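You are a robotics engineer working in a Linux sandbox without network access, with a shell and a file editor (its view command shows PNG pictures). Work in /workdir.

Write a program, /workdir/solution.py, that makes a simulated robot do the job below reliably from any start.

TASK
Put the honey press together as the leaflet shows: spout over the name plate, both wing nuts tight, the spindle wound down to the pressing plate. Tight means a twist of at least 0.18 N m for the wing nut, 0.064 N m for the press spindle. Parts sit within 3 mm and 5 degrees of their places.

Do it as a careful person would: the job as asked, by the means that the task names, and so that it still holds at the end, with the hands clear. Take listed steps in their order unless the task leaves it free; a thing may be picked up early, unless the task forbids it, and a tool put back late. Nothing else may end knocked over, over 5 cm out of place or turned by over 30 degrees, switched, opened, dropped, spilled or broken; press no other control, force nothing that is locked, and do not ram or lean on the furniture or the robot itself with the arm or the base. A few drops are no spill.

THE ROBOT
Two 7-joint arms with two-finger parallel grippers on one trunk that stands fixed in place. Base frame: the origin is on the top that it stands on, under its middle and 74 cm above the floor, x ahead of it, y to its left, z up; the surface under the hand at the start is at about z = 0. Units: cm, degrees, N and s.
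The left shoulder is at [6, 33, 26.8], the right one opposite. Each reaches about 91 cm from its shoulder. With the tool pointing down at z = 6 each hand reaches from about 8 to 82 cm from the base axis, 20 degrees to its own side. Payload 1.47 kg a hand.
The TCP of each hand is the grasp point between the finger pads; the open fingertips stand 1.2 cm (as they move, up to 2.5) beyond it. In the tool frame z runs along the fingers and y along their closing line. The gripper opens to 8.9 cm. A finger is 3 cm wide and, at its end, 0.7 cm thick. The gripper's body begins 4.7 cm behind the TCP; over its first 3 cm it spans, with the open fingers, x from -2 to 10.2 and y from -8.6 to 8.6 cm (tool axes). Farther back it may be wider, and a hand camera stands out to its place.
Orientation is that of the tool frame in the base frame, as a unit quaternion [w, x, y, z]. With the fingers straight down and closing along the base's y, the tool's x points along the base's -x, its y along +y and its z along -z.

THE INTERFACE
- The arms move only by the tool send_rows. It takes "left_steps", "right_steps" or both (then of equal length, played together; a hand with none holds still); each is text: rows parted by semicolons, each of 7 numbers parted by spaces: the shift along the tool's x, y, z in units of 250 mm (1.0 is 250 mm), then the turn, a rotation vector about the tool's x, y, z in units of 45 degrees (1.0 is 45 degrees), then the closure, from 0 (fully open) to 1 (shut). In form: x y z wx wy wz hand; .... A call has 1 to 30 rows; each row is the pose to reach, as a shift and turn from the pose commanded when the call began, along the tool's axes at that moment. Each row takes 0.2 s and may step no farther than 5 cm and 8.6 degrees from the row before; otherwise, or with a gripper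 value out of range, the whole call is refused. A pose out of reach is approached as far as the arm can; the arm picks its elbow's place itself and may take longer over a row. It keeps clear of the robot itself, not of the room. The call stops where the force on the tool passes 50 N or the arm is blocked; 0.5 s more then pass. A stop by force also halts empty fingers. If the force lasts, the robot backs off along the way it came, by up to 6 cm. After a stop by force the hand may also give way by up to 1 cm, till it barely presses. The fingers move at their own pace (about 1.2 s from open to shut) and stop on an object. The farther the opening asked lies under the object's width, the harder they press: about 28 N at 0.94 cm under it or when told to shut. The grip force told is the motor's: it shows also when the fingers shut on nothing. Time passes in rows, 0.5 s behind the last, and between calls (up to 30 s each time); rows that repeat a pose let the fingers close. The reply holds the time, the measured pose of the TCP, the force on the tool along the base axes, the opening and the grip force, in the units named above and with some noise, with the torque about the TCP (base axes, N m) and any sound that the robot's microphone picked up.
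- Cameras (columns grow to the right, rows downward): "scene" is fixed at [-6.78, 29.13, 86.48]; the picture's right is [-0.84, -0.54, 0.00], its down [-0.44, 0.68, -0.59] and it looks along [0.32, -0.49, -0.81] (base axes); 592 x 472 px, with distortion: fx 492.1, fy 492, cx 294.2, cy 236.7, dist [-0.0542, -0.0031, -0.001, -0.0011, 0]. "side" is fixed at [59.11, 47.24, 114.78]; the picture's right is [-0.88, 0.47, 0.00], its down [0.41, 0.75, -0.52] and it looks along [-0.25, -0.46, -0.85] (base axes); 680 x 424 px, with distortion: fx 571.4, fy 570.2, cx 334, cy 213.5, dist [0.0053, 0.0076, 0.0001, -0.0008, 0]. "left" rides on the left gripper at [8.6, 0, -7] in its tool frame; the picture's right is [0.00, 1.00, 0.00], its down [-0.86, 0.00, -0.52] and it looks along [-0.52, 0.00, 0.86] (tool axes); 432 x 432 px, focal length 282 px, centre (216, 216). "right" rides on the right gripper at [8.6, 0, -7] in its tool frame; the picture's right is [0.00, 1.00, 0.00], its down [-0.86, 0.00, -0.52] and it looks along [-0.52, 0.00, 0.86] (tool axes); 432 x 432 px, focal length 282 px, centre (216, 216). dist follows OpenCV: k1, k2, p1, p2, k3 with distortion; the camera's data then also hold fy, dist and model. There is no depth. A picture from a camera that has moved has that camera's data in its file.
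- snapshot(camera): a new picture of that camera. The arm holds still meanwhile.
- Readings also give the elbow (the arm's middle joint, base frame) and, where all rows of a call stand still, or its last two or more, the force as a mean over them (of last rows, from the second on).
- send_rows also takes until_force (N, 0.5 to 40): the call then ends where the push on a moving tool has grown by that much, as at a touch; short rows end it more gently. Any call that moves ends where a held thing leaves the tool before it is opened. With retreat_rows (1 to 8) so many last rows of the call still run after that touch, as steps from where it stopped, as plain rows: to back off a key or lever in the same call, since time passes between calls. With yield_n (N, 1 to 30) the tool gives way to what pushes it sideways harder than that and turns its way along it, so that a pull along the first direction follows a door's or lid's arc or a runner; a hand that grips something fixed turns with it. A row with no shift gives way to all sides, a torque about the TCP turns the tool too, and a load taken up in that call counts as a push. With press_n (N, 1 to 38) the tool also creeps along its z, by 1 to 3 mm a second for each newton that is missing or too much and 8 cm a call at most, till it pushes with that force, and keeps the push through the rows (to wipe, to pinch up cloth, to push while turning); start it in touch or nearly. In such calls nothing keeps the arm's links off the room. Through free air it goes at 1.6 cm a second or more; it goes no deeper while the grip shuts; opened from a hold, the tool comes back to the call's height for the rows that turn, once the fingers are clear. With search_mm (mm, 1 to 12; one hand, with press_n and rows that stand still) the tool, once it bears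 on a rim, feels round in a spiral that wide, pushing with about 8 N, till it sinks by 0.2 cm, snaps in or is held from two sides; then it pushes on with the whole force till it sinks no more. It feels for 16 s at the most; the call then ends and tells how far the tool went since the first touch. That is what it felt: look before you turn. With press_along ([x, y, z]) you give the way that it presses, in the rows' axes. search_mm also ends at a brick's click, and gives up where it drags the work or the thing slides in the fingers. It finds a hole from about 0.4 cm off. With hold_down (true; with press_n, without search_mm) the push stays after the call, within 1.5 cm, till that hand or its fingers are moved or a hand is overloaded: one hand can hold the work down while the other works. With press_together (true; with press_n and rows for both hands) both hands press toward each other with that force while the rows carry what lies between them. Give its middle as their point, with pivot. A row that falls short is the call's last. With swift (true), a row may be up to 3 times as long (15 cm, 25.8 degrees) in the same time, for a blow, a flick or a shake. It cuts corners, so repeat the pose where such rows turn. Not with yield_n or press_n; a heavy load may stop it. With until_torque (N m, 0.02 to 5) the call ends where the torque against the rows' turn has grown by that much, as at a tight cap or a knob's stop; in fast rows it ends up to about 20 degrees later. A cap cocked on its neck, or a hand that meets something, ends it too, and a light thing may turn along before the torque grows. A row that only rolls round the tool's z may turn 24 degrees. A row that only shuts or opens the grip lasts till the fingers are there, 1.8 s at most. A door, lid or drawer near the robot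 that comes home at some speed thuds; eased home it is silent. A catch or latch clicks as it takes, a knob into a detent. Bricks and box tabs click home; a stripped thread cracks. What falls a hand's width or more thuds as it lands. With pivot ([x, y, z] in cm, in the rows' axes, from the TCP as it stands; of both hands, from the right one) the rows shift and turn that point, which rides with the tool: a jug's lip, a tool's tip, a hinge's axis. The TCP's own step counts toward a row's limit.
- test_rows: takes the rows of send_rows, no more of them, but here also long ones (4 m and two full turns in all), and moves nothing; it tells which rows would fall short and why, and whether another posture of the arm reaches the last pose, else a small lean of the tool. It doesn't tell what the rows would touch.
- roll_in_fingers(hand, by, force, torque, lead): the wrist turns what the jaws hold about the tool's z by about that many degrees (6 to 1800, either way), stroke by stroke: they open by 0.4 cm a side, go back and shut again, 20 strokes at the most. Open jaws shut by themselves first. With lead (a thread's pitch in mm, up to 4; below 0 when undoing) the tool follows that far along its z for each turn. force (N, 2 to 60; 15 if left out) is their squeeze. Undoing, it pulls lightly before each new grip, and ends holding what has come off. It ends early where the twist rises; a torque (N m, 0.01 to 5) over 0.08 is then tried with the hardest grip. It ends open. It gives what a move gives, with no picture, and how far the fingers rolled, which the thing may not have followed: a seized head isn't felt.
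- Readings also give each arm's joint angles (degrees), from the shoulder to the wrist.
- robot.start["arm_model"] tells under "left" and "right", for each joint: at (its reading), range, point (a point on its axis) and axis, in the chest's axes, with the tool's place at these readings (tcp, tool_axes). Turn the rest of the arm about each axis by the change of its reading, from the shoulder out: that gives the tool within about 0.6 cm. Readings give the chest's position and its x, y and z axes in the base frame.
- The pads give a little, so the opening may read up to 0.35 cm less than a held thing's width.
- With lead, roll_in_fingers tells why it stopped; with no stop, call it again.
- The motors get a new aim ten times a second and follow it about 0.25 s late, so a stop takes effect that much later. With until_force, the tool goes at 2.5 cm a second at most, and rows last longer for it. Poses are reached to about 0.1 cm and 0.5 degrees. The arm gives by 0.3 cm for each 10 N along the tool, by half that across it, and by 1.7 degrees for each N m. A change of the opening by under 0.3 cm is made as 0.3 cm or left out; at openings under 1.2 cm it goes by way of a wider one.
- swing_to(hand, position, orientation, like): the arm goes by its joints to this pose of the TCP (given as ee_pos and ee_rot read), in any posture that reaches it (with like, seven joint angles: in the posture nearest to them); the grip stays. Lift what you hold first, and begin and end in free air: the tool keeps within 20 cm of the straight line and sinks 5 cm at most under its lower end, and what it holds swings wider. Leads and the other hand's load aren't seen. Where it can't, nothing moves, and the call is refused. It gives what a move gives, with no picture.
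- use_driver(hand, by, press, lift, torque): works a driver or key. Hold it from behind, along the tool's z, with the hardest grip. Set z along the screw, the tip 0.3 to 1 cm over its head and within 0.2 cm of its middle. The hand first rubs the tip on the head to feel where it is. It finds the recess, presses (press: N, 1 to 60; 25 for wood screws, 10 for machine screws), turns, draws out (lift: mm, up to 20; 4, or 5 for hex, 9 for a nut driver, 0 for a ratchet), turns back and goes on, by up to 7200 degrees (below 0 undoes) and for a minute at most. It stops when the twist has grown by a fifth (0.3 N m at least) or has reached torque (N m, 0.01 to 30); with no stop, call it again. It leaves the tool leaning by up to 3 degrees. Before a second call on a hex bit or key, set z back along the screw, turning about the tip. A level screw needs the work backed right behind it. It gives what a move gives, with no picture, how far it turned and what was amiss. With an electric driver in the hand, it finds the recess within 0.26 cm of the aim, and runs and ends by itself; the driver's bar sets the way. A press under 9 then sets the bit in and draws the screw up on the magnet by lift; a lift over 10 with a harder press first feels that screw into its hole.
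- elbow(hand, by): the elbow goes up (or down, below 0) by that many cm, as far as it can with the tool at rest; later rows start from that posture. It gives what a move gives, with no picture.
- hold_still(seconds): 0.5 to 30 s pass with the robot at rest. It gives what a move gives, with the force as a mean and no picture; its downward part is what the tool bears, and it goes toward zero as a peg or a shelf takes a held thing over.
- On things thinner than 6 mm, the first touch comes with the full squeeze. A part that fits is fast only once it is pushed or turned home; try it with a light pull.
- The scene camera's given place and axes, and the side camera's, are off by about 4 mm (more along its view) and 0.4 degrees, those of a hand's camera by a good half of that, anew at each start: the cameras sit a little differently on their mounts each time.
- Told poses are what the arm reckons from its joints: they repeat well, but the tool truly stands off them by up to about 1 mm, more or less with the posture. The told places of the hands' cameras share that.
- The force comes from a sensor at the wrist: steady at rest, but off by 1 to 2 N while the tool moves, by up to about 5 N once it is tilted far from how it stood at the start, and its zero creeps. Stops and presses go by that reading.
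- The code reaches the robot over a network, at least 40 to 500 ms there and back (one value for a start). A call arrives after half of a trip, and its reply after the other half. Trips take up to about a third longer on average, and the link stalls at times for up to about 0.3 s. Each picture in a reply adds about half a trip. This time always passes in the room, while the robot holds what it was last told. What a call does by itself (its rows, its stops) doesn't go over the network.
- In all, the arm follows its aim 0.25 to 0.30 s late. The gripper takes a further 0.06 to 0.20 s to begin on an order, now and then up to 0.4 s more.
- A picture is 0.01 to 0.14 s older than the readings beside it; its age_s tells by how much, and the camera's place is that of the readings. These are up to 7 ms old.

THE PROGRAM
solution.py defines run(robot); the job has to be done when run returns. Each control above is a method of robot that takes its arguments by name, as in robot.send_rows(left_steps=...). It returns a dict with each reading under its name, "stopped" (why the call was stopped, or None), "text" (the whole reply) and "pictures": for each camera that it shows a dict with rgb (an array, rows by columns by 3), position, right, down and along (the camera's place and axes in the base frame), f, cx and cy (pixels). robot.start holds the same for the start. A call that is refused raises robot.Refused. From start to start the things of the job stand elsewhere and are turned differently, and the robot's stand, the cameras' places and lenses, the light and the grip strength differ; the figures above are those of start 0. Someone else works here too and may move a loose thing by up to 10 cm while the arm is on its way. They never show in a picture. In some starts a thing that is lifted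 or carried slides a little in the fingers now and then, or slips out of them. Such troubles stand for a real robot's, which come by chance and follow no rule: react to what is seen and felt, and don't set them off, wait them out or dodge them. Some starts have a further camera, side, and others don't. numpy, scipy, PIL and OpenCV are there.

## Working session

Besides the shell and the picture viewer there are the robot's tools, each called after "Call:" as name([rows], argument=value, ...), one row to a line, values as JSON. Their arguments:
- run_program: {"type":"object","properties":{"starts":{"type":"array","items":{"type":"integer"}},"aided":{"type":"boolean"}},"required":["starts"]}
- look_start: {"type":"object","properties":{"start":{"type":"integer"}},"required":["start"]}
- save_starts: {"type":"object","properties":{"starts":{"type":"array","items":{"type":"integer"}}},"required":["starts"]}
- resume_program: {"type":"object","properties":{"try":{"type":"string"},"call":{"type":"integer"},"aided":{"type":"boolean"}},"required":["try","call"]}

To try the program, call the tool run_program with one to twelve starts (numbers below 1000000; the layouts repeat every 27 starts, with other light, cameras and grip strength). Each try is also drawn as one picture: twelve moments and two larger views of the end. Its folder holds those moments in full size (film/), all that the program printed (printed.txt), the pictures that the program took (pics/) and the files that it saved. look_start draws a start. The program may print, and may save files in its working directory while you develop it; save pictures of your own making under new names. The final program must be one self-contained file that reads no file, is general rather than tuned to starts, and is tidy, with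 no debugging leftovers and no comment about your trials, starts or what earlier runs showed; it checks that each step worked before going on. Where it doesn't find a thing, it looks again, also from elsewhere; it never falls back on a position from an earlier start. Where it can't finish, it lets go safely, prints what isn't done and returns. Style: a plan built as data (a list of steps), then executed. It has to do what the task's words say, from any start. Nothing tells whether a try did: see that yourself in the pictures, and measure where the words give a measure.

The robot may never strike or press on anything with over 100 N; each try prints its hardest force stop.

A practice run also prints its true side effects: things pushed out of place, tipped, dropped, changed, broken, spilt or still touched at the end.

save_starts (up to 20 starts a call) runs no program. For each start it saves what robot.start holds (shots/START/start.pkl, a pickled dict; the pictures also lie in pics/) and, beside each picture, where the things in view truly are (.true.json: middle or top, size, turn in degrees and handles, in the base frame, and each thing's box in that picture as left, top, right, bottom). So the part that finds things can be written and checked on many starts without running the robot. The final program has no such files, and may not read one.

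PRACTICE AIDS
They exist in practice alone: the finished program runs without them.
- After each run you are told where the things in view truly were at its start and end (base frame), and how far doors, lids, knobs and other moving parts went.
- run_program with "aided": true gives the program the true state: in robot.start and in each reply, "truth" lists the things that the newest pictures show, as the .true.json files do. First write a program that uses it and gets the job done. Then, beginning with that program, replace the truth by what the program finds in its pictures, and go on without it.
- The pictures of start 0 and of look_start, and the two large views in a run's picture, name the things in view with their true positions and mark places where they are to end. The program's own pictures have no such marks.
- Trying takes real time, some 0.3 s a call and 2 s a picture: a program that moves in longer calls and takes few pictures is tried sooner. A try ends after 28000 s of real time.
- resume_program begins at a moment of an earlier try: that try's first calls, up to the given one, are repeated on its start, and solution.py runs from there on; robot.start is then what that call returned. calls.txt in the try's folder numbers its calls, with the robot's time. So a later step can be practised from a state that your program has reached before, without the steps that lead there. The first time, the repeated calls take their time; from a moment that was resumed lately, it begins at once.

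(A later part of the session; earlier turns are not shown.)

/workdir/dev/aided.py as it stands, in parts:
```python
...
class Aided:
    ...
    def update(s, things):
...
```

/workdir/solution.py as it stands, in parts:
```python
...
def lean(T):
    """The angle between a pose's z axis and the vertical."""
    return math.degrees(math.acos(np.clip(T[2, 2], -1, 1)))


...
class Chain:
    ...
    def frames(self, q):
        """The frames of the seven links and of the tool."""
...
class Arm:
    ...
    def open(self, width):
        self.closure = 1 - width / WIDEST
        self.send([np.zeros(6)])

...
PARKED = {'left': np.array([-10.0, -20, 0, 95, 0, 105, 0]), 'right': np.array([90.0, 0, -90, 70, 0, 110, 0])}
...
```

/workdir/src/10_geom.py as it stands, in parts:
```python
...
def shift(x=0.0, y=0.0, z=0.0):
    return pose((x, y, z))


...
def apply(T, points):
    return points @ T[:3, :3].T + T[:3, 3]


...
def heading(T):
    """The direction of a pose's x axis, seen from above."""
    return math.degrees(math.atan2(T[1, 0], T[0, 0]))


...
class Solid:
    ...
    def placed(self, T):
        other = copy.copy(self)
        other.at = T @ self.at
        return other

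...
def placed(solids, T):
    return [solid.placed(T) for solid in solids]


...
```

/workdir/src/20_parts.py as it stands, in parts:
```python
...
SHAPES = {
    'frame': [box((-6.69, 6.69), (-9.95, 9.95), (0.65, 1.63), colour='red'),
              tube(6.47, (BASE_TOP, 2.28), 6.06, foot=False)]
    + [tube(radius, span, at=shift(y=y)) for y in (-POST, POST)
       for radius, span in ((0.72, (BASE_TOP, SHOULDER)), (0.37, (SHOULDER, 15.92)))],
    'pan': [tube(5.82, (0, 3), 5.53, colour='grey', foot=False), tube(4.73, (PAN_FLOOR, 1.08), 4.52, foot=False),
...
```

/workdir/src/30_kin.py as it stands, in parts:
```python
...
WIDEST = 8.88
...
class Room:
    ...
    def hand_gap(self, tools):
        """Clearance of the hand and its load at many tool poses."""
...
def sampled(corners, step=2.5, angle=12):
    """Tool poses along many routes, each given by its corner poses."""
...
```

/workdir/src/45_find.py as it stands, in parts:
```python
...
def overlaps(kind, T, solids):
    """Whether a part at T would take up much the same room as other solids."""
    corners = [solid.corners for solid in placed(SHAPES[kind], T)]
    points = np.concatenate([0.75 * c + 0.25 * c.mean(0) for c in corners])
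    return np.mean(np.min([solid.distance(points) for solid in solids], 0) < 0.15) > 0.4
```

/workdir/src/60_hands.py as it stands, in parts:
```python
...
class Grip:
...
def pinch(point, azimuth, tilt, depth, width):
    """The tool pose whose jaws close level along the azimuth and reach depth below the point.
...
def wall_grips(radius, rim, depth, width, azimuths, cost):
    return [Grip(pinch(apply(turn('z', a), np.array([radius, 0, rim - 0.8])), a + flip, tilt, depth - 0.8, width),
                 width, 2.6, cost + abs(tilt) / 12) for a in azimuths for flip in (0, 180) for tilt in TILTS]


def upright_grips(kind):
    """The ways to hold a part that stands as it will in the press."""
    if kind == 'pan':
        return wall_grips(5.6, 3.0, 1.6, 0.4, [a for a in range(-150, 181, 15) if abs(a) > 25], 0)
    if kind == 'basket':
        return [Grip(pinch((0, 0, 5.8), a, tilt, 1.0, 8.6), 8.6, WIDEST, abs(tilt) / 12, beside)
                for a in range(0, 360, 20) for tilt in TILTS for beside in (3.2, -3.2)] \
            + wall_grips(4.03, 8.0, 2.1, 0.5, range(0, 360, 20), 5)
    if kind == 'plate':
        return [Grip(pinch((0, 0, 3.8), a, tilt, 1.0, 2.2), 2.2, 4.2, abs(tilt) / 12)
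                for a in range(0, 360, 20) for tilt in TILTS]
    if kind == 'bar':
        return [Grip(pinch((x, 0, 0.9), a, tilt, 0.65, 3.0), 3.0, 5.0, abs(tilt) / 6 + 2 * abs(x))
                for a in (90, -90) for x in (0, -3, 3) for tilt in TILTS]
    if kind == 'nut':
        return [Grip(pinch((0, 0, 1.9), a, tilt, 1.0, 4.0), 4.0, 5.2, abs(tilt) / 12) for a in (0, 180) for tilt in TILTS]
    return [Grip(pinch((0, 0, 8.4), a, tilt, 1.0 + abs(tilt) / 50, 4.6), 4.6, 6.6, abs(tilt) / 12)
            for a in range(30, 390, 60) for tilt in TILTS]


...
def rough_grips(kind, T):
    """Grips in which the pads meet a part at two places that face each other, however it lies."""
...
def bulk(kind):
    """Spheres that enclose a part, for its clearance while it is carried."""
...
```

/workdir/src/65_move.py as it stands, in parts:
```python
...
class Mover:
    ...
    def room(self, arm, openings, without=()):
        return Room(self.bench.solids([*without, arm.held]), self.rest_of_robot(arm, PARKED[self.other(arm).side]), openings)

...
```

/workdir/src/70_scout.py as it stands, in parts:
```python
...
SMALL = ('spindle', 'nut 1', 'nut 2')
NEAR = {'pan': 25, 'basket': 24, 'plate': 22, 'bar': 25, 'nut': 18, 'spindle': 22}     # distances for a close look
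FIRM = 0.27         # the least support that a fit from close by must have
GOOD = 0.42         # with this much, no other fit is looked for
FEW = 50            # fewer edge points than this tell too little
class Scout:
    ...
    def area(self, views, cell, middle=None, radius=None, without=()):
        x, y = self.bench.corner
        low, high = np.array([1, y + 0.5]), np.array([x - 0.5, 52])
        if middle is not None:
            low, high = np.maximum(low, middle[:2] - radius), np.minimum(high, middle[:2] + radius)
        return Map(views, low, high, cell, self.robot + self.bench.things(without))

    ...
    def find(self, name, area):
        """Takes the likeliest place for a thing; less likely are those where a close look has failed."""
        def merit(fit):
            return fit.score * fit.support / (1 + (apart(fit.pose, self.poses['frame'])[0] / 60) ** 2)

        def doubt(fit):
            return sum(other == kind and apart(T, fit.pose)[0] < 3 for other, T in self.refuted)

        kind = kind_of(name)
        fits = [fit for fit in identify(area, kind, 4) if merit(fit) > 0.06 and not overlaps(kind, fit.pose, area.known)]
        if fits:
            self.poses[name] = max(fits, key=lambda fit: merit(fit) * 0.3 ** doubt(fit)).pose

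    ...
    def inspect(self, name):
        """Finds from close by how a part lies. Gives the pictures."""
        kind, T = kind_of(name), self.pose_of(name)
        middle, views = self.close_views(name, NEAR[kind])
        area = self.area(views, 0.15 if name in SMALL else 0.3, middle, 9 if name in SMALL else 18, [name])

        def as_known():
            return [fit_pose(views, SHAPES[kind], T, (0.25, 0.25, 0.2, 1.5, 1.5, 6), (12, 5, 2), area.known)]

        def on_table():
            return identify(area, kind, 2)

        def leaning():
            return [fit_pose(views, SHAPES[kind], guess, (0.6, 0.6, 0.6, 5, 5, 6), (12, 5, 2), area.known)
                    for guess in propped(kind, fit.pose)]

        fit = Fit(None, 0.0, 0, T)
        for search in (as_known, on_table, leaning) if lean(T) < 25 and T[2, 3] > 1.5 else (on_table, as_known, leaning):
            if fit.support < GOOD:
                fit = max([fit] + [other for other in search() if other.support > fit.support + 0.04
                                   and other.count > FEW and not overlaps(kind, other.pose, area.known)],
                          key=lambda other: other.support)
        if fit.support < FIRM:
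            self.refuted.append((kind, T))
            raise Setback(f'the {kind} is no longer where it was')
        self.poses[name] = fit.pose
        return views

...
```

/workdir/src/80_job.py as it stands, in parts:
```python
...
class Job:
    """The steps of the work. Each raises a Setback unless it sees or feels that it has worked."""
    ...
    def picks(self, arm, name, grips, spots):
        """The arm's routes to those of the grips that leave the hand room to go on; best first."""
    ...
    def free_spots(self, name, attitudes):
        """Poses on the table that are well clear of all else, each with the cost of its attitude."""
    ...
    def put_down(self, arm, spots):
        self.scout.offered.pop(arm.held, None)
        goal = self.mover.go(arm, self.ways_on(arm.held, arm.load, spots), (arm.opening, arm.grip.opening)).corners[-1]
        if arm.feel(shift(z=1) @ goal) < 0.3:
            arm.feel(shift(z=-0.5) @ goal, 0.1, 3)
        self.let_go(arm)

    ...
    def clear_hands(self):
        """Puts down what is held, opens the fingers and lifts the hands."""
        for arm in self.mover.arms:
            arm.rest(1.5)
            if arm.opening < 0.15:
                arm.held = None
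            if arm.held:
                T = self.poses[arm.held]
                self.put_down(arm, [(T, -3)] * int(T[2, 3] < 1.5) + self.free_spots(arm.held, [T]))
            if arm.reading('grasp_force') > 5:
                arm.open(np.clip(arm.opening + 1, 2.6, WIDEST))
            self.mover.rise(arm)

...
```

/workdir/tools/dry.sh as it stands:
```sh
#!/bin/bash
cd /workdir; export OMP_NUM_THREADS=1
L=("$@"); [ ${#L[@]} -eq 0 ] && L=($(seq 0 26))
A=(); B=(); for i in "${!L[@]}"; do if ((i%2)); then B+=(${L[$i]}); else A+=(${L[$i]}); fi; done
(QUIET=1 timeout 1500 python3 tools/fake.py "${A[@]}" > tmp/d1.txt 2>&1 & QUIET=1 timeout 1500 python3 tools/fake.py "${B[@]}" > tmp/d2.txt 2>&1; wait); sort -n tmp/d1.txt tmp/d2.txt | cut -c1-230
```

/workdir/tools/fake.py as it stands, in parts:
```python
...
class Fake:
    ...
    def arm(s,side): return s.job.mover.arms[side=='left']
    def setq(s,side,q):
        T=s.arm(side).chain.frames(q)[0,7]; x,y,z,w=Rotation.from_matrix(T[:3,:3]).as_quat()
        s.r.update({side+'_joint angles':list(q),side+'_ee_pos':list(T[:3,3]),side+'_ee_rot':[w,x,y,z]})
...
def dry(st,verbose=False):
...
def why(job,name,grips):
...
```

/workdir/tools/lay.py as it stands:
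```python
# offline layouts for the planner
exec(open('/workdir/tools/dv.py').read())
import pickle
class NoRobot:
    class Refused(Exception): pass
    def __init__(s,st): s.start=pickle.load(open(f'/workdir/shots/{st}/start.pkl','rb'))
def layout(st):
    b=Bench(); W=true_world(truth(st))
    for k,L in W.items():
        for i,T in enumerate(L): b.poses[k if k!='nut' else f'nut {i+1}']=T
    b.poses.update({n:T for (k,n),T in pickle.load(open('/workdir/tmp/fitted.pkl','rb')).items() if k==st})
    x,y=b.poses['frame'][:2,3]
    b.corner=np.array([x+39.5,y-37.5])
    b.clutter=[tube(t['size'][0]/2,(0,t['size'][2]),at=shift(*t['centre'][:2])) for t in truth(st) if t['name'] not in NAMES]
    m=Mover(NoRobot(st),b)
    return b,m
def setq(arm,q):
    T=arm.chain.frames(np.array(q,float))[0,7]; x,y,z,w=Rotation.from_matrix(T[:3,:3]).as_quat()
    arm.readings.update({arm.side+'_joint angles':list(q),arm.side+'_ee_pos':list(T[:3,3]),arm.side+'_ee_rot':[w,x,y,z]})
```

```bash
cd /workdir && python3 - <<'EOF'
def sub(f, a, b):
    s = open(f).read(); assert s.count(a) == 1, (f, s.count(a), a[:50]); open(f, 'w').write(s.replace(a, b))
f='src/80_job.py'
sub(f, """                self.put_down(arm, [(T, -3)] * int(T[2, 3] < 1.5) + self.free_spots(arm.held, [T]))
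""", """                back = [(T, -3 if arm.held == 'spindle' and lean(T) < 25 else 5)] if T[2, 3] < 1.5 else []
                self.put_down(arm, back + self.free_spots(arm.held, [T]))
""")
EOF
cat tools/build.sh; tools/build.sh dev/aid.py dev/trace.py; python3 -m pyflakes solution.py 2>/dev/null | head; python3 -c "
exec(open('tools/lay.py').read())
b,m=layout(0)
for a in m.arms: T=a.chain.frames(PARKED[a.side])[0,7]; print(T[:3,3],T[:3,2])
"; (nohup tools/dry.sh > tmp/dry_all.txt 2>&1 &)
```

```text
#!/bin/bash
cd /workdir; cat src/*.py "$@" > solution.py; python3 -c "import ast;ast.parse(open('solution.py').read())" && wc -l solution.py
2033 solution.py
[ 48.08 -20.22  48.68] [-0.01 -0.02 -1.  ]
[39.08 38.84 47.8 ] [-0. -0. -1.]
```

Call:
run_program(starts=[1,2,8,11], aided=true)

```text
start 1: the program ran to its end; ended at 796 s after 560 calls; force stops 0; side effects: none; picture: runs/016_start1/film.png
truly, at the start (base frame, cm): drip pan middle [29.4, 21.9, 1.5], turned -161.0 degrees; comb basket middle [17.5, -26.3, 4.0], turned 115.0 degrees; pressing plate middle [36.5, -39.2, 2.4], turned -166.0 degrees; cross bar middle [44.4, 10.2, 1.2], turned -88.0 degrees; wing nut middle [31.7, 8.8, 0.9], turned 45.0 degrees; wing nut middle [44.2, -28.7, 1.9], turned 172.0 degrees; press spindle middle [44.9, -23.8, 5.4], turned 82.0 degrees; honey press leaflet middle [60.8, 0.0, 13.3], turned -90.0 degrees; honey press frame middle [33.0, -10.5, 8.0], turned -90.0 degrees; spindle rest middle [44.9, -23.8, 2.0], turned -98.0 degrees; feed lid middle [41.5, 39.0, 5.0], turned 90.0 degrees; cone strainer middle [27.0, 39.5, 4.0], turned -90.0 degrees
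truly, at the end (base frame, cm): drip pan middle [31.5, -10.5, 3.3], turned -91.0 degrees; comb basket middle [33.1, -10.5, 6.2], turned 82.0 degrees; pressing plate middle [33.2, -10.5, 9.8], turned -106.0 degrees; cross bar middle [33.1, -10.5, 14.7], turned -90.0 degrees; wing nut middle [31.7, 8.8, 0.9], turned 45.0 degrees; wing nut middle [44.2, -28.7, 1.9], turned 172.0 degrees; press spindle middle [44.9, -23.8, 5.4], turned 82.0 degrees; feed lid middle [41.5, 39.0, 5.0], turned 90.0 degrees
put the cross bar on the posts: the bar is no longer where it was
put the cross bar on the posts: the bar is no longer where it was
put the cross bar on the posts: the bar is not in sight
put the cross bar on the posts: the bar is not in sight
put the cross bar on the posts: the bar is not in sight
put the cross bar on the posts: the bar is not in sight
put the cross bar on the posts: the bar is not in sight
put the cross bar on the posts: the bar is not in sight
Not done: put the cross bar on the posts; start the first wing nut; tighten the first wing nut; start the second wing nut; tighten the second wing nut; start the spindle in the bar; wind the spindle down to the plate; look the press over
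calls 560 cpu 74

start 2: the program ran to its end; ended at 805 s after 561 calls; force stops 0; side effects: none; picture: runs/016_start2/film.png
truly, at the start (base frame, cm): drip pan middle [19.6, 10.3, 1.5], turned 168.0 degrees; comb basket middle [14.4, -20.7, 4.0], turned 2.0 degrees; pressing plate middle [28.7, -32.6, 2.4], turned 28.0 degrees; cross bar middle [37.0, 13.9, 1.2], turned 85.0 degrees; wing nut middle [46.3, -31.4, 0.9], turned -131.0 degrees; wing nut middle [38.5, -29.0, 0.9], turned 145.0 degrees; press spindle middle [46.1, -5.5, 2.0], turned -145.0 degrees; honey press leaflet middle [61.9, -10.5, 13.3], turned -90.0 degrees; spindle rest middle [46.2, -13.5, 2.0], turned -90.0 degrees; honey press frame middle [33.0, -10.5, 8.0], turned -90.0 degrees
truly, at the end (base frame, cm): drip pan middle [31.6, -10.4, 3.3], turned -91.0 degrees; comb basket middle [33.2, -10.5, 6.2], turned -27.0 degrees; pressing plate middle [33.2, -10.5, 9.8], turned 118.0 degrees; cross bar middle [33.0, -10.4, 14.7], turned 90.0 degrees; wing nut middle [46.3, -31.4, 0.9], turned -131.0 degrees; wing nut middle [38.5, -29.0, 0.9], turned 145.0 degrees; press spindle middle [46.1, -5.5, 2.0], turned -145.0 degrees; feed lid middle [41.5, 39.0, 5.0], turned 90.0 degrees
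put the cross bar on the posts: the bar is no longer where it was
put the cross bar on the posts: the bar is not in sight
put the cross bar on the posts: the bar is not in sight
put the cross bar on the posts: the bar is not in sight
put the cross bar on the posts: the bar is not in sight
put the cross bar on the posts: the bar is not in sight
put the cross bar on the posts: the bar is not in sight
put the cross bar on the posts: the bar is not in sight
Not done: put the cross bar on the posts; start the first wing nut; tighten the first wing nut; start the second wing nut; tighten the second wing nut; start the spindle in the bar; wind the spindle down to the plate; look the press over
calls 561 cpu 78

start 8: the program ran to its end; ended at 879 s after 566 calls; force stops 0; side effects: none; picture: runs/016_start8/film.png
truly, at the start (base frame, cm): drip pan middle [33.1, 16.3, 1.5], turned 69.0 degrees; comb basket middle [38.4, -33.2, 4.0], turned 75.0 degrees; pressing plate middle [16.6, -8.8, 2.4], turned -125.0 degrees; cross bar middle [20.1, 4.1, 1.2], turned 175.0 degrees; wing nut middle [45.6, 2.4, 0.9], turned 177.0 degrees; wing nut middle [24.5, -33.4, 0.9], turned 35.0 degrees; press spindle middle [45.0, -20.3, 2.1], turned -97.0 degrees; spindle rest middle [45.0, -12.9, 2.0], turned -94.0 degrees; honey press frame middle [33.0, -10.5, 8.0], turned -90.0 degrees; honey press leaflet middle [61.4, -10.2, 13.3], turned -91.0 degrees; feed lid middle [41.5, 39.0, 5.0], turned 90.0 degrees; cone strainer middle [27.0, 39.5, 4.0], turned -90.0 degrees
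truly, at the end (base frame, cm): drip pan middle [31.6, -10.5, 3.3], turned -88.0 degrees; comb basket middle [33.1, -10.5, 6.2], turned 138.0 degrees; pressing plate middle [33.1, -10.4, 9.8], turned -155.0 degrees; cross bar middle [33.0, -10.5, 14.7], turned 90.0 degrees; wing nut middle [45.6, 2.4, 0.9], turned 177.0 degrees; wing nut middle [24.5, -33.4, 0.9], turned 35.0 degrees; press spindle middle [44.8, -20.3, 2.1], turned -113.0 degrees; feed lid middle [41.5, 39.0, 5.0], turned 90.0 degrees
put the cross bar on the posts: the bar is no longer where it was
put the cross bar on the posts: the bar is no longer where it was
put the cross bar on the posts: the bar is not in sight
put the cross bar on the posts: the bar is not in sight
put the cross bar on the posts: the bar is not in sight
put the cross bar on the posts: the bar is not in sight
put the cross bar on the posts: the bar is not in sight
put the cross bar on the posts: the bar is not in sight
Not done: put the cross bar on the posts; start the first wing nut; tighten the first wing nut; start the second wing nut; tighten the second wing nut; start the spindle in the bar; wind the spindle down to the plate; look the press over
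calls 566 cpu 80

start 11: the program ran to its end; ended at 958 s after 684 calls; force stops 0; side effects: none; picture: runs/016_start11/film.png
truly, at the start (base frame, cm): drip pan middle [24.8, 11.0, 1.5], turned -85.0 degrees; comb basket middle [18.7, -23.0, 4.0], turned 168.0 degrees; pressing plate middle [44.8, -27.6, 2.4], turned -81.0 degrees; cross bar middle [43.3, 11.7, 1.2], turned -92.0 degrees; wing nut middle [20.8, -5.2, 0.9], turned -67.0 degrees; wing nut middle [33.1, -39.5, 0.9], turned -116.0 degrees; press spindle middle [45.5, -11.3, 5.4], turned 92.0 degrees; honey press frame middle [33.0, -10.5, 8.0], turned -90.0 degrees; honey press leaflet middle [61.1, -9.2, 13.3], turned -90.0 degrees; spindle rest middle [45.5, -11.3, 2.0], turned -88.0 degrees; feed lid middle [41.5, 39.0, 5.0], turned 90.0 degrees; cone strainer middle [27.0, 39.5, 4.0], turned -90.0 degrees
truly, at the end (base frame, cm): drip pan middle [31.5, -10.5, 3.3], turned -92.0 degrees; comb basket middle [33.0, -10.5, 6.2], turned -142.0 degrees; pressing plate middle [33.1, -10.5, 9.8], turned -55.0 degrees; cross bar middle [33.0, -10.5, 14.7], turned -90.0 degrees; wing nut middle [20.8, -5.2, 0.9], turned -67.0 degrees; wing nut middle [33.1, -39.5, 0.9], turned -116.0 degrees; press spindle middle [45.5, -11.3, 5.4], turned 92.0 degrees; feed lid middle [41.5, 39.0, 5.0], turned 90.0 degrees
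stand the basket in the pan: the right arm was stopped: stopped in row 8 (right hand): the held thing left the tool; the commanded pose is now the measured one
lay the pressing plate in the basket: the right arm was stopped: stopped in row 4 (right hand): the held thing left the tool; the commanded pose is now the measured one
put the cross bar on the posts: there is no way to get the bar to its place
put the cross bar on the posts: the bar is not in sight
put the cross bar on the posts: the bar is not in sight
put the cross bar on the posts: the bar is not in sight
put the cross bar on the posts: the bar is not in sight
put the cross bar on the posts: the bar is not in sight
put the cross bar on the posts: the bar is not in sight
put the cross bar on the posts: the bar is not in sight
Not done: put the cross bar on the posts; start the first wing nut; tighten the first wing nut; start the second wing nut; tighten the second wing nut; start the spindle in the bar; wind the spindle down to the plate; look the press over
calls 684 cpu 92
```

```bash
cd /workdir; cat tmp/dry_all.txt; for s in 1 2 8 11; do echo "=== $s"; grep -v '^  #' runs/016_start$s/log.txt | grep -v '^>' | grep -v '    found\|corner' | awk '/inspected pan/{p=1} p' | cut -c1-210 | head -n $([ $s = 1 ] && echo 70 || echo 0); grep -v '^  #' runs/016_start$s/log.txt | grep -A3 'inspected bar\|! inspect' | grep -v '^>\|^--\|^!' | cut -c1-200 | tail -8; done
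```

```text
0 64s calls 388 swings 43 gap 2.5( the panr104) | pnR14 btR15 peR0 brR0 n1R0(w3.9) ASIDE90 n1R30 n2R29 seL0
1 40s calls 373 swings 20 gap 2.9(n the panr97) | pnR0 btR29(w0.5) peR0 brR0 n1R14 ASIDE25 n1R14 n2R14 seR0
2 45s calls 374 swings 23 gap 1.6( the barr331) | pnR0 btR14(w0.5) peR15 brR0 n1R14 ASIDE25 n1R0 n2R0 seR14
3 53s calls 397 swings 28 gap 0.9(wing nutr278) | pnR14 btR14(w0.5) peR0 brR0 n1R0 ASIDE25 n1R0 n2R29 ASIDE5 n2R14 seR1
4 80s calls 396 swings 25 gap 0.4( the barr332) | pnR0 btR0 peR0 brR0 n1R14(w1.2) ASIDE90 n1R29 n2R0 seR30 ASIDE75 seR40
5 74s calls 398 swings 23 gap 2.1(he postsr177) | pnR0 btR14 peR0 brR0 n1R0 n2R0(w1.5) ASIDE90 n2R0 seR15(w1.1) ASIDE75 seR14
6 55s calls 380 swings 36 gap 1.9(he postsr179) | pnR0 btR15 peR0 brR0 n1R0(w3.9) ASIDE90 n1R30 n2R0 seR0
7 52s calls 374 swings 21 gap 1.8( the barr308) | pnR14 btR14(w0.5) peR0 brR0 n1R29 n2R0 seR0 ASIDE69 seR29
8 33s calls 351 swings 21 gap 2.5(wing nutr262) | pnR0 btR0 peR14 brR0 n1R29 n2R19 seR15
9 61s calls 397 swings 26 gap 1.9(wing nutr206) | pnR0 btR14 peR0 brR0 n1R29 n2R30(w1.2) ASIDE90 n2R0 seR0 ASIDE69 seR39
10 95s calls 403 swings 33 gap 2.1(wing nutr234) n2R29(w3.8) ASIDE90 | pnR14 btR14 peR0 brR0 n1R15 ASIDE25 n1R14 n2R0 seR1
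11 50s calls 361 swings 33 gap 1.5(wing nutr264) | pnR14 btR14(w0.5) peR0 brR0 n1L29 n2R0 seR0
12 129s calls 396 swings 64 gap 1.9(wing nutr218) | pnR0 btR14 peR0 brR0 n1R15(w2.2) ASIDE90 n1R29 n2R29(w3.4) ASIDE90 n2R30(w3.4) ASIDE90 n2R30(w3.4) ASIDE90 n2R30(w3.4) ASIDE90 FAIL start the second wing nut: there is no way to 
13 73s calls 396 swings 22 gap 1.5(he postsr199) n1R29(w3.9) ASIDE90 | pnR15 btR14 peR0 brR0 n1R30 n2R15(w3.9) ASIDE90 n2R30 seR0
14 48s calls 376 swings 25 gap 0.9(ame plater75) | pnR15 btR14(w0.5) peR0 brR0 n1R15(w1.2) ASIDE90 n1R29 n2R0 seR1
15 46s calls 379 swings 24 gap 2.8(wing nutr252) | pnR14 btR14 peR0 brR0 n1L0 ASIDE25 n1R0 n2R29 seR0
16 59s calls 326 swings 16 gap 2.0(wing nutr281) | pnR0 btR15 peR0 brR0 n1R0(w1.2) ASIDE90 n1R30 n2R0 FAIL start the spindle in the bar: there is no way to get the spindle to its place
17 42s calls 373 swings 13 gap 2.2(he postsr176) | pnR14 btR14(w0.5) peR0 brR0 n1R30(w1.2) ASIDE90 n1R30 n2R29 seR0
18 98s calls 408 swings 45 gap 1.3( the panr106) | pnR14 btR0 peR14 brR0 n1R30(w3.9) ASIDE90 n1L0 ASIDE25 n1R0 n2R0 seR14
19 53s calls 362 swings 31 gap 3.0(e basketr135) | pnL15 btR14 peR0 brR0 n1R15 n2L29 seR0
20 59s calls 385 swings 43 gap 2.5(e basketr134) | pnR15 btR14 peR0 brR0 n1R15(w1.3) ASIDE90 n1R30 n2L20 seR39
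21 58s calls 374 swings 24 gap 0.9(wing nutr278) | pnR14 btR14 peR0 brR0 n1R0(w1.2) ASIDE90 n1R29 n2R0 seR0
22 49s calls 380 swings 28 gap 2.5( the panr106) | pnL15 btR0 peR0 brR0 n1R29 n2R29(w3.9) ASIDE90 n2R0 seR0
23 49s calls 352 swings 29 gap 2.2(wing nutr259) | pnR14 btR14(w0.5) peR0 brR0 n1R29 n2R0 seR0
24 36s calls 352 swings 29 gap 1.6(wing nutr260) | pnR0 btR14(w0.5) peR0 brR0 n1R29 n2R10 seR14
25 60s calls 372 swings 17 gap 1.5( the panr108) | pnR15 btR0 peR0 brR0 n1R0(w3.9) ASIDE90 n1R29 n2R0 seR29
26 59s calls 375 swings 25 gap 2.4(e basketr130) | pnR14 btR0 peR0 brR0 n1R14(w3.9) ASIDE90 n1R29 n2R0 seR0
=== 1
    inspected pan [29.99 20.35  0.04] h109.4 l0.2 sup 0.56 n612 err[ 0.1  -0.14  0.04] dh0.4
    sits pan False
    errand pan 160 seat right tilt 0 w0.4 q [-60. -36. 103.  95.  36.  78.  19.]
    refit pan [29.99 20.36  0.04] h110.1 l0.2 sup 0.51 n242 d[ 0.01 -0.   -0.01  0.01 -0.05  0.65] err[ 0.1  -0.12  0.04] dh1.1
    refit pan [29.94 20.39 -0.01] h110.1 l0.1 sup 0.53 n316 d[ 0.04  0.04 -0.05  0.1   0.04  0.  ] err[ 0.06 -0.1  -0.01] dh1.1
    in hand pan [29.92 20.27 20.31] h110.7 l0.5 sups [0.47 0.47 0.47 0.47 0.21 0.28 0.46 0.35 0.33 0.27 0.32] n258 d [ 0.   -0.03  0.11  0.16 -0.35 -0.26] err[ 0.1  -0.02  0.01] dh0.7
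    in hand pan [ 33.05 -10.59  20.33] h179.9 l0.2 sups [0.48 0.47 0.48 0.48 0.23 0.47 0.47 0.36 0.47 0.28 0.47] n220 d [ 0.02 -0.03  0.11  0.17 -0.54 -0.21] err[ 0.05 -0.07  0.03] dh0.9
    press [ 33.03 -10.57   0.04] h-0.1 l0.0 sup 0.45 n342 d[-0.02  0.01  0.04 -0.02  0.04 -0.04] err[ 0.03 -0.07  0.04] dh-0.1
    in hand pan [ 33.07 -10.57   2.83] h179.9 l0.2 sups [0.58 0.58 0.58 0.58 0.25 0.32 0.56 0.38 0.36 0.29 0.33] n253 d [ 0.02 -0.03  0.12  0.11 -0.48 -0.24] err[ 0.07 -0.04  0.03] dh0.9
    press [ 33.02 -10.57   0.07] h-0.1 l0.1 sup 0.56 n192 d[-0.03  0.01  0.07  0.12 -0.   -0.05] err[ 0.02 -0.07  0.07] dh-0.1
    inspected pan [ 33.07 -10.56   1.85] h178.9 l0.2 sup 0.59 n584 err[ 0.07 -0.04  0.05] dh-0.1
    press [ 33.04 -10.57  -0.  ] h-0.1 l0.1 sup 0.54 n726 d[-0.01  0.   -0.   -0.11 -0.05  0.01] err[ 0.04 -0.07 -0.  ] dh-0.1
    sits pan True
    inspected basket [ 17.56 -26.29   0.04] h0.0 l0.1 sup 0.59 n299 err[0.06 0.01 0.04] dh65.0
    sits basket False
    errand basket 288 seat right tilt 30 w0.5 q [  3. -49.  28. 142.  -2. 103. 128.]
    refit basket [ 17.57 -26.33   0.03] h0.0 l0.1 sup 0.60 n108 d[ 0.02 -0.04 -0.01 -0.01 -0.    0.  ] err[ 0.07 -0.03  0.03] dh65.0
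    refit basket [ 17.53 -26.25  -0.01] h0.0 l0.1 sup 0.65 n167 d[-0.04  0.08 -0.03  0.11  0.07  0.  ] err[ 0.03  0.05 -0.01] dh65.0
    in hand basket [ 17.58 -26.08  20.53] h-1.3 l0.6 sups [0.64 0.64 0.64 0.64 0.44 0.44 0.64 0.63 0.63 0.39 0.33] n223 d [-0.05 -0.24 -0.08  0.03 -0.83  1.44] err[ 0.04 -0.05  0.03] dh67.7
    in hand basket [ 33.01 -10.65  20.47] h-30.0 l0.1 sups [0.65 0.66 0.65 0.66 0.56 0.66 0.64 0.65 0.64 0.52 0.34] n217 d [-0.05 -0.22 -0.07  0.19 -0.83  1.46] err[ 0.01 -0.05 -0.03] dh68.0
    press [ 33.04 -10.6    0.03] h-0.0 l0.0 sup 0.53 n218 d[ 0.   -0.02  0.03 -0.    0.04  0.02] err[ 0.04 -0.1   0.03] dh-0.0
    below pan [ 33.07 -10.59   1.83] h178.8 l0.0 sup 0.60 n70 d[-0.    0.    0.   -0.   -0.   -0.04] err[ 0.07 -0.07  0.03] dh-0.2
    in hand basket [ 33.16 -10.56   3.44] h-30.1 l0.4 sups [0.67 0.67 0.66 0.67 0.53 0.43 0.67 0.67 0.67 0.52 0.36] n218 d [-0.07 -0.24 -0.08  0.01 -0.67  1.47] err[ 0.06 -0.06 -0.06] dh67.9
    press [ 33.04 -10.55  -0.01] h-0.1 l0.2 sup 0.53 n333 d[ 0.    0.02 -0.01 -0.18 -0.03 -0.09] err[ 0.04 -0.05 -0.01] dh-0.1
    below pan [ 33.08 -10.55   1.79] h178.7 l0.2 sup 0.64 n110 d[-0.01  0.01 -0.    0.   -0.   -0.08] err[ 0.08 -0.02 -0.01] dh-0.3
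    inspected basket [ 33.15 -10.59   2.22] h-30.1 l0.1 sup 0.62 n320 err[ 0.05 -0.09  0.02] dh67.9
    press [ 33.06 -10.56   0.01] h-0.1 l0.1 sup 0.58 n978 d[ 0.02  0.01  0.01 -0.05 -0.05 -0.03] err[ 0.06 -0.06  0.01] dh-0.1
    sits basket True
    inspected plate [ 36.49 -39.23   0.03] h0.0 l0.1 sup 0.57 n210 err[-0.01 -0.03  0.03] dh-14.0
    sits plate False
    errand plate 72 seat right tilt 0 w2.2 q [ -65.  -46.   41.  140.   28.   80. -109.]
    refit plate [ 36.47 -39.24   0.03] h0.0 l0.2 sup 0.59 n74 d[-0.02 -0.01  0.   -0.06 -0.07 -0.  ] err[-0.03 -0.04  0.03] dh-14.0
    refit plate [ 36.48 -39.24   0.  ] h0.0 l0.3 sup 0.61 n127 d[ 0.01  0.   -0.03 -0.17  0.1  -0.  ] err[-0.02 -0.04  0.  ] dh-14.0
    in hand plate [ 36.44 -39.31  20.64] h0.3 l0.7 sups [0.53 0.53 0.49 0.53 0.49 0.49 0.53 0.48 0.54 0.47 0.38] n129 d [ 0.03  0.05  0.08  0.31 -0.25  0.  ] err[-0.06 -0.11 -0.06] dh-13.7
    in hand plate [ 33.1  -10.56  20.8 ] h59.8 l0.1 sups [0.52 0.51 0.51 0.52 0.47 0.51 0.5  0.5  0.5  0.43 0.44] n131 d [ 0.02  0.03  0.04  0.61 -0.35  0.  ] err[-0.04 -0.04 -0.1 ] dh-14.2
    press [ 33.03 -10.56   0.02] h0.0 l0.0 sup 0.59 n467 d[-0.03 -0.    0.02 -0.01  0.02  0.11] err[ 0.03 -0.06  0.02] dh0.0
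    below basket [ 33.14 -10.6    2.22] h-30.0 l0.0 sup 0.61 n93 d[ 0.02 -0.    0.    0.    0.    0.  ] err[ 0.04 -0.1   0.02] dh68.0
    in hand plate [ 33.18 -10.6   10.7 ] h59.8 l0.1 sups [0.49 0.5  0.49 0.49 0.41 0.56 0.55 0.48 0.56 0.46 0.48] n131 d [ 0.03  0.04  0.06  0.39 -0.33  0.01] err[-0.06  0.01 -0.1 ] dh-14.2
    press [ 33.04 -10.57   0.02] h0.2 l0.0 sup 0.57 n555 d[-0.02 -0.01  0.02 -0.03  0.    0.29] err[ 0.04 -0.07  0.02] dh0.2
    below basket [ 33.13 -10.6    2.23] h-29.8 l0.0 sup 0.60 n105 d[ 0.01 -0.    0.01  0.    0.01 -0.  ] err[ 0.03 -0.1   0.03] dh68.2
    inspected plate [ 33.22 -10.6    7.36] h60.5 l0.4 sup 0.49 n172 err[ 0.02 -0.1  -0.04] dh-13.5
    press [ 33.04 -10.57   0.01] h0.1 l0.1 sup 0.56 n1221 d[-0.02 -0.01  0.01 -0.07 -0.02  0.17] err[ 0.04 -0.07  0.01] dh0.1
    sits plate True
    inspected bar [44.41 10.14  0.02] h92.1 l0.1 sup 0.66 n378 err[ 0.01 -0.06  0.02] dh0.1
    sits bar False
    errand bar 24 seat right tilt 0 w3.0 q [-93. -29. 130.  88.  22.  74. -58.]
    refit bar [44.42 10.14  0.02] h92.1 l0.0 sup 0.66 n145 d[ 0.   -0.01  0.   -0.01 -0.05 -0.01] err[ 0.02 -0.06  0.02] dh0.1
    refit bar [44.41 10.16  0.06] h92.1 l0.0 sup 0.66 n256 d[ 0.02  0.01  0.04 -0.02 -0.04  0.02] err[ 0.01 -0.04  0.06] dh0.1
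    in hand bar [44.46 10.12 20.83] h92.2 l0.1 sups [0.63 0.63 0.63 0.63 0.39 0.63 0.63 0.63 0.63 0.38 0.35] n284 d [ 0.01 -0.    0.12 -0.03  0.21  0.02] err[ 0.06 -0.08 -0.07] dh0.2
    in hand bar [ 33.1  -10.6   20.85] h90.3 l0.4 sups [0.61 0.61 0.61 0.43 0.2  0.61 0.61 0.58 0.62 0.3  0.29] n286 d [ 0.02 -0.    0.13 -0.02  0.19  0.  ] err[ 0.   -0.1  -0.05] dh0.3
    press [ 33.04 -10.58   0.03] h-0.0 l0.0 sup 0.58 n225 d[ 0.   -0.01  0.03  0.02  0.02 -0.13] err[ 0.04 -0.08  0.03] dh-0.0
    in hand bar [ 33.07 -10.51  16.58] h89.9 l0.3 sups [0.63 0.62 0.63 0.46 0.28 0.63 0.62 0.62 0.64 0.3  0.3 ] n284 d [-0.03 -0.    0.09 -0.01  0.28  0.01] err[-0.03 -0.01 -0.02] dh-0.1
    press [ 33.03 -10.56   0.05] h-0.0 l0.0 sup 0.60 n321 d[-0.01  0.01  0.05  0.01  0.01 -0.13] err[ 0.03 -0.06  0.05] dh-0.0
!!!!! inspect: the bar is no longer where it was
!!!! inspect: the bar is no longer where it was
!!! sits: the bar is no longer where it was
!! sits: the bar is no longer where it was
!!!!! inspect: the bar is no longer where it was
!!!! inspect: the bar is no longer where it was
!!! sits: the bar is no longer where it was
!! sits: the bar is no longer where it was
!!!!! inspect: the bar is not in sight
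!!!! inspect: the bar is not in sight
!!! sits: the bar is not in sight
!! sits: the bar is not in sight
!!!!! inspect: the bar is not in sight
!!!! inspect: the bar is not in sight
!!! sits: the bar is not in sight
!! sits: the bar is not in sight
!!!!! inspect: the bar is not in sight
    inspected bar [44.41 10.14  0.02] h92.1 l0.1 sup 0.66 n378 err[ 0.01 -0.06  0.02] dh0.1
    sits bar False
    errand bar 24 seat right tilt 0 w3.0 q [-93. -29. 130.  88.  22.  74. -58.]
=== 2
    inspected bar [37.   13.91  0.06] h84.7 l0.1 sup 0.67 n380 err[0.   0.01 0.06] dh-0.3
    sits bar False
    errand bar 24 seat right tilt 0 w3.0 q [-83. -25. 130.  93.  20.  72. -41.]
    inspected bar [ 33.92 -27.77   1.07] h90.5 l7.1 sup 0.28 n155 err[  0.92 -17.37 -12.43] dh0.5
    sits bar False
    errand bar 24 seat right tilt 7 w3.0 q [-16. -45.  17. 151.  19.  71.  81.]
=== 8
    inspected bar [20.06  4.03  0.  ] h175.2 l0.1 sup 0.65 n389 err[-0.04 -0.07  0.  ] dh0.2
    sits bar False
    errand bar 24 seat right tilt 0 w3.0 q [ 27. -19.  39. 130.  13.  65.  63.]
=== 11
    inspected bar [43.3  11.65  0.03] h87.8 l0.0 sup 0.68 n388 err[-0.   -0.05  0.03] dh-0.2
    sits bar False
    errand bar 24 seat right tilt 0 w3.0 q [-80. -44. 105.  85.  43.  83. 117.]
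    inspected bar [ 27.35 -28.23  -0.07] h88.7 l9.4 sup 0.27 n77 err[ -5.65 -17.73 -13.57] dh-1.3
    sits bar False
    errand bar 24 seat none
    errand bar 24 aside none
```

```bash
cd /workdir && python3 - <<'EOF'
def sub(f, a, b):
    s = open(f).read(); assert s.count(a) == 1, (f, s.count(a), a[:50]); open(f, 'w').write(s.replace(a, b))
sub('src/45_find.py', """    corners = [solid.corners for solid in placed(SHAPES[kind], T)]
    points = np.concatenate([0.75 * c + 0.25 * c.mean(0) for c in corners])
    return np.mean""", """    points = apply(T, bulk(kind)[:, :3])
    return np.mean""")
sub('src/70_scout.py', "if merit(fit) > 0.06 and not overlaps(kind, fit.pose, area.known)]", "if merit(fit) > 0.06\n                and not (name in NEAR.keys() | SMALL and overlaps(kind, fit.pose, area.known))]")
sub('src/70_scout.py', "name in NEAR.keys() | SMALL", "kind in NEAR")
sub('src/70_scout.py', """        if fit.support < FIRM:
            self.refuted""", """        if fit.support < SURE:
            self.refuted""")
sub('src/70_scout.py', "GOOD = 0.42 ", "SURE = 0.34         # the least, where the part may as well be elsewhere\nGOOD = 0.42 ")
sub('src/60_hands.py', """        return [Grip(pinch((0, 0, 5.8), a, tilt, 1.0, 8.6), 8.6, WIDEST, abs(tilt) / 12, beside)
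                for a in range(0, 360, 20) for tilt in TILTS for beside in (3.2, -3.2)] \\
            + wall_grips(4.03, 8.0, 2.1, 0.5, range(0, 360, 20), 5)""", """        return [Grip(pinch((0, 0, z), a, tilt, 1.0, 8.6), 8.6, WIDEST, abs(tilt) / 12 + z - 5.8, beside)
                for a in range(0, 360, 20) for tilt in TILTS for z in (5.8, 7.0) for beside in (3.2, -3.2)] \\
            + wall_grips(4.03, 8.0, 2.1, 0.5, range(0, 360, 20), 7)""")
EOF
cat > tmp/e.py <<'EOF'
import sys; st=int(sys.argv[1]); nm=sys.argv[2]; sys.argv=sys.argv[:1]
exec(open('/workdir/tools/fake.py').read())
_e=Job.errand
def e(s,name,grips,spots=None):
    r=_e(s,name,grips,spots)
    if name==nm:
        print('errand',name,len(grips),bool(spots),bool(r),s.poses[name][:3,3],'lean %.0f roll %.0f'%(lean(s.poses[name]),np.degrees(np.arcsin(s.poses[name][2,0]))))
        if not r and not spots and 'bar' in s.scout.mounted:
            why(s,name,grips); pickle.dump((s.poses,),open('tmp/state%d.pkl'%st,'wb'))
        if spots: print('    ',[(T[:2,3].round().tolist(),[round(c,1) for T2,c in spots[k*8:k*8+8]]) for k,(T,c) in enumerate(spots[::8])][:4])
    return r
Job.errand=e
dry(st)
EOF
(python3 tmp/e.py 12 'nut 2' 2>&1 | cut -c1-330| sed 's/np.float64//g' | head -24 > tmp/o1) & python3 tmp/e.py 16 spindle 2>&1 | sed 's/np.float64//g'| cut -c1-330 | head -30; wait; cat tmp/o1
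```

```text
errand spindle 10 False False [ 45.07 -20.58   0.35] lean 69 roll 0
errand spindle 1043 True False [ 45.07 -20.58   0.35] lean 69 roll 0
     [([34.0, -35.0], [8.0, (3.3), (0.1), (1.4), (1.7), (0.3), (2.4), (3.3)]), ([31.0, -35.0], [8.0, (3.3), (0.1), (1.4), (1.7), (0.3), (2.4), (3.3)]), ([28.0, -35.0], [8.0, (0.9), (0.1), (1.4), (1.7), (0.3), (2.4), (3.3)]), ([25.0, 7.0], [(0.7), (1.5), (0.9), (2.5), 8.0, (2.8), (0.1), (0.1)])]
errand spindle 1043 True False [ 45.07 -20.58   0.35] lean 69 roll 0
     [([34.0, 16.0], [(1.4), (0.3), (0.5), (0.7), (0.7), (0.2), (0.2), (1.7)]), ([19.0, -17.0], [(1.2), (1.6), (0.2), (0.6), 8.0, 8.0, 8.0, 8.0]), ([19.0, -5.0], [(2.6), 8.0, (5.5), (4.0), 8.0, 8.0, 8.0, (2.2)]), ([34.0, 13.0], [(0.6), (0.8), (0.4), (1.2), (1.5), (0.2), (0.3), (0.9)])]
errand spindle 10 False False [ 45.07 -20.58   0.35] lean 69 roll 0
spindle [ 45.07 -20.58   0.35] lean 69 roll 0 axis 103
   tilt 50 w4.7 gap -4.29 frame/fing 0.03 pan/body -0.44 pan/fing -0.31 basket/body -1.69 plate/body -1.58 bar/body -0.54 nut 2/body 0.00 rest/fing -0.99
   tilt 50 w4.7 gap -3.60 pan/body 0.12 pan/fing -0.46 basket/body -1.50 plate/body -1.56 bar/body -0.64 nut 2/body 0.24 rest/fing -0.82
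   tilt 40 w4.7 gap -4.45 frame/fing 0.07 pan/body 0.03 pan/fing -0.23 basket/body -1.47 plate/body -1.44 bar/body -0.35 nut 2/body 0.12 rest/fing -1.03
   tilt 40 w4.7 gap -3.14 pan/body 0.57 pan/fing -0.16 basket/body -1.15 plate/body -1.52 bar/body -0.45 nut 2/body -0.23 rest/fing -0.71
   tilt 30 w4.7 gap -4.71 pan/body 0.38 pan/fing -0.09 basket/body -1.43 plate/body -1.06 bar/body -0.13 rest/fing -1.10
   tilt 30 w4.7 gap -3.53 pan/fing -0.04 basket/body -1.47 plate/body -1.03 bar/body -0.21 rest/fing -0.80
   tilt 15 w4.7 gap -4.73 basket/body -1.19 plate/body -0.39 bar/body 0.23 rest/fing -1.10
   tilt 15 w4.7 gap -3.69 basket/body -1.28 plate/body -0.21 bar/body 0.20 rest/fing -0.84
   tilt 0 w4.7 gap -4.82 frame/fing 0.03 basket/body -0.29 plate/body 0.50 bar/body 0.60 rest/fing -1.13
   tilt 0 w4.7 gap -4.82 basket/body -0.29 bar/body 0.60 rest/fing -1.13
errand spindle 1043 True False [ 45.07 -20.58   0.35] lean 69 roll 0
     [([34.0, -35.0], [8.0, (3.3), (0.1), (1.4), (1.7), (0.3), (2.4), (3.3)]), ([31.0, -35.0], [8.0, (3.3), (0.1), (1.4), (1.7), (0.3), (2.4), (3.3)]), ([28.0, -35.0], [8.0, (0.9), (0.1), (1.4), (1.7), (0.3), (2.4), (3.3)]), ([40.0, -35.0], [8.0, (3.3), (0.1), (1.4), (1.7), (0.3), (0.6), (3.1)])]
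16 51s calls 327 swings 18 gap 2.0(wing nutr281) | pnR0 btR14 peR0 brR0 n1R0(w1.2) ASIDE90 n1R30 n2R0 FAIL start the spindle in the bar: there is no way to get the spindle to its place
errand nut 2 4 False False [ 10.85 -22.41   0.97] lean 89 roll -0
errand nut 2 483 True False [ 10.85 -22.41   0.97] lean 89 roll -0
     [([27.0, -36.0], [0.0, 0.0, 0.0, 0.0, 0.0, 0.0, 0.0, 0.0]), ([24.0, -36.0], [0.0, 0.0, 0.0, 0.0, 0.0, 0.0, 0.0, 0.0]), ([18.0, 6.0], [0.0, 0.0, 0.0, 0.0, 0.0, 0.0, 0.0, 0.0]), ([24.0, -39.0], [0.0, 0.0, 0.0, 0.0, 0.0, 0.0, 0.0, 0.0])]
errand nut 2 3371 True True [ 10.85 -22.41   0.97] lean 89 roll -0
     [([27.0, -36.0], [(0.9), (0.3), (0.3), (2.4), 8.0, (2.4), (0.3), (0.3)]), ([24.0, -36.0], [(0.9), (0.3), (0.3), (2.4), 8.0, (1.2), (0.3), (0.3)]), ([18.0, 6.0], [(2.8), np.flo
errand nut 2 4 False False [ 10.85 -22.41   0.97] lean 89 roll -0
nut 2 [ 10.85 -22.41   0.97] lean 89 roll -0 axis -65
   tilt 30 w4.0 gap 2.50  | r ik -3.2 n0 plan 0
   tilt 20 w4.0 gap 3.46  | r ik -3.0 n0 plan 0
   tilt 10 w4.0 gap 3.43  | r ik -1.7 n0 plan 0
   tilt 0 w4.0 gap 3.25  | r ik -0.9 n0 plan 0
errand nut 2 483 True False [ 10.85 -22.41   0.97] lean 89 roll -0
     [([27.0, -36.0], [0.0, 0.0, 0.0, 0.0, 0.0, 0.0, 0.0, 0.0]), ([24.0, -36.0], [0.0, 0.0, 0.0, 0.0, 0.0, 0.0, 0.0, 0.0]), ([18.0, 6.0], [0.0, 0.0, 0.0, 0.0, 0.0, 0.0, 0.0, 0.0]), ([24.0, -39.0], [0.0, 0.0, 0.0, 0.0, 0.0, 0.0, 0.0, 0.0])]
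errand nut 2 3371 True True [ 10.85 -22.41   0.97] lean 89 roll -0
     [([27.0, -36.0], [(0.9), (0.3), (0.3), (2.4), 8.0, (2.4), (0.3), (0.3)]), ([24.0, -36.0], [(0.9), (0.3), (0.3), (2.4), 8.0, (1.2), (0.3), (0.3)]), ([18.0, 6.0], [(2.8), np.flo
errand nut 2 4 False False [ 27.67 -35.83   0.89] lean 90 roll -0
nut 2 [ 27.67 -35.83   0.89] lean 90 roll -0 axis -135
   tilt 30 w4.0 gap 2.40  | r ik -7.1 n0 plan 0 | l ik -570.2 n0 plan 0
   tilt 20 w4.0 gap 3.35  | r ik -4.0 n0 plan 0 | l ik -413.5 n0 plan 0
   tilt 10 w4.0 gap 3.32  | r ik -0.4 n0 plan 0 | l ik -169.4 n0 plan 0
   tilt 0 w4.0 gap 3.14  | r ik 2.1 n5 plan 4 | l ik -36.0 n0 plan 0
errand nut 2 483 True False [ 27.67 -35.83   0.89] lean 90 roll -0
     [([27.0, -36.0], [0.0, 0.0, 0.0, 0.0, 0.0, 0.0, 0.0, 0.0]), ([24.0, -36.0], [0.0, 0.0, 0.0, 0.0, 0.0, 0.0, 0.0, 0.0]), ([18.0, 6.0], [0.0, 0.0, 0.0, 0.0, 0.0, 0.0, 0.0, 0.0]), ([24.0, -39.0], [0.0, 0.0, 0.0, 0.0, 0.0, 0.0, 0.0, 0.0])]
errand nut 2 3386 True True [ 27.67 -35.83   0.89] lean 90 roll -0
```

```bash
cd /workdir && cat > tmp/f.py <<'EOF'
import sys; sys.argv=sys.argv[:1]
exec(open('/workdir/tools/fake.py').read())
st=16; r=Fake(st); job=r.job=Job(r); r.true,_=layout(st); r.step=''; r.out=[]
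job.poses.update(r.true.poses); job.bench.corner=r.true.corner; job.bench.clutter=r.true.clutter
for a in job.mover.arms: r.setq(a.side,PARKED[a.side]); a.aim=a.tool
for n,T in job.poses.items(): print(n,T[:3,3],round(heading(T)))
T=job.poses['spindle']; G=rough_grips('spindle',T); arm=job.mover.arms[0]; out=[]
for g in G:
    tools=sampled([[shift(z=4)@T@g.at,T@g.at]],1)[0]
    out.append((job.mover.room(arm,[g.opening]).hand_gap(tools).min(),job.mover.room(arm,[g.opening],['spindle']).hand_gap(tools).min(),g))
out.sort(key=lambda o:-o[0]); print([(round(a,2),round(b,2),round(g.width,1),round(180-lean(T@g.at))) for a,b,g in out[:10]])
why(job,'spindle',[o[2] for o in out[:6]])
spots=job.free_spots('spindle',[T]); print(len(job.picks(arm,'spindle',G,spots)))
EOF
python3 tmp/f.py | sed 's/np.float64//g'; ls shots/16/pics; python3 -c "
import cv2; im=cv2.imread('/workdir/shots/16/pics/000_scene.png'); cv2.imwrite('/workdir/tmp/m.png',cv2.resize(im[100:380,100:440],None,fx=2.5,fy=2.5,interpolation=cv2.INTER_CUBIC))"
```

```text
pan [19.77 12.41  0.  ] -168
basket [ 26.2 -28.7   0. ] -38
plate [ 40.2 -30.7   0. ] -153
bar [42.9 11.   0. ] -95
nut 1 [47.39 -4.63  0.9 ] -97
nut 2 [50.09  6.85  0.9 ] -82
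spindle [ 45.07 -20.58   0.35] -167
rest [ 46.2 -13.5   0. ] -90
frame [ 33.  -10.5   0. ] 0
leaflet [ 61.9 -10.5   0. ] 0
[((1.12), (1.12), (5.0), 0), ((1.12), (1.12), (5.0), 0), ((0.99), (0.99), (5.0), 0), ((0.99), (0.99), (5.0), 0), ((0.65), (0.65), (5.0), 15), ((0.65), (0.65), (5.0), 15), ((0.53), (0.53), (1.4), 50), ((0.44), (0.44), (5.0), 15), ((0.44), (0.44), (5.0), 15), ((0.27), (0.27), (5.0), 15)]
spindle [ 45.07 -20.58   0.35] lean 69 roll 0 axis 103
   tilt 0 w5.0 gap -0.04 rest/fing 0.07
   tilt 0 w5.0 gap -0.04 rest/fing 0.07
   tilt 0 w5.0 gap -0.04 rest/fing 0.07
   tilt 0 w5.0 gap -0.04 rest/fing 0.07
   tilt 15 w5.0 gap -0.52 rest/fing -0.05
   tilt 15 w5.0 gap -0.52 rest/fing -0.05
0
000_left.json
000_left.png
000_left.true.json
000_right.json
000_right.png
000_right.true.json
000_scene.json
000_scene.png
000_scene.true.json
000_side.json
000_side.png
000_side.true.json
```

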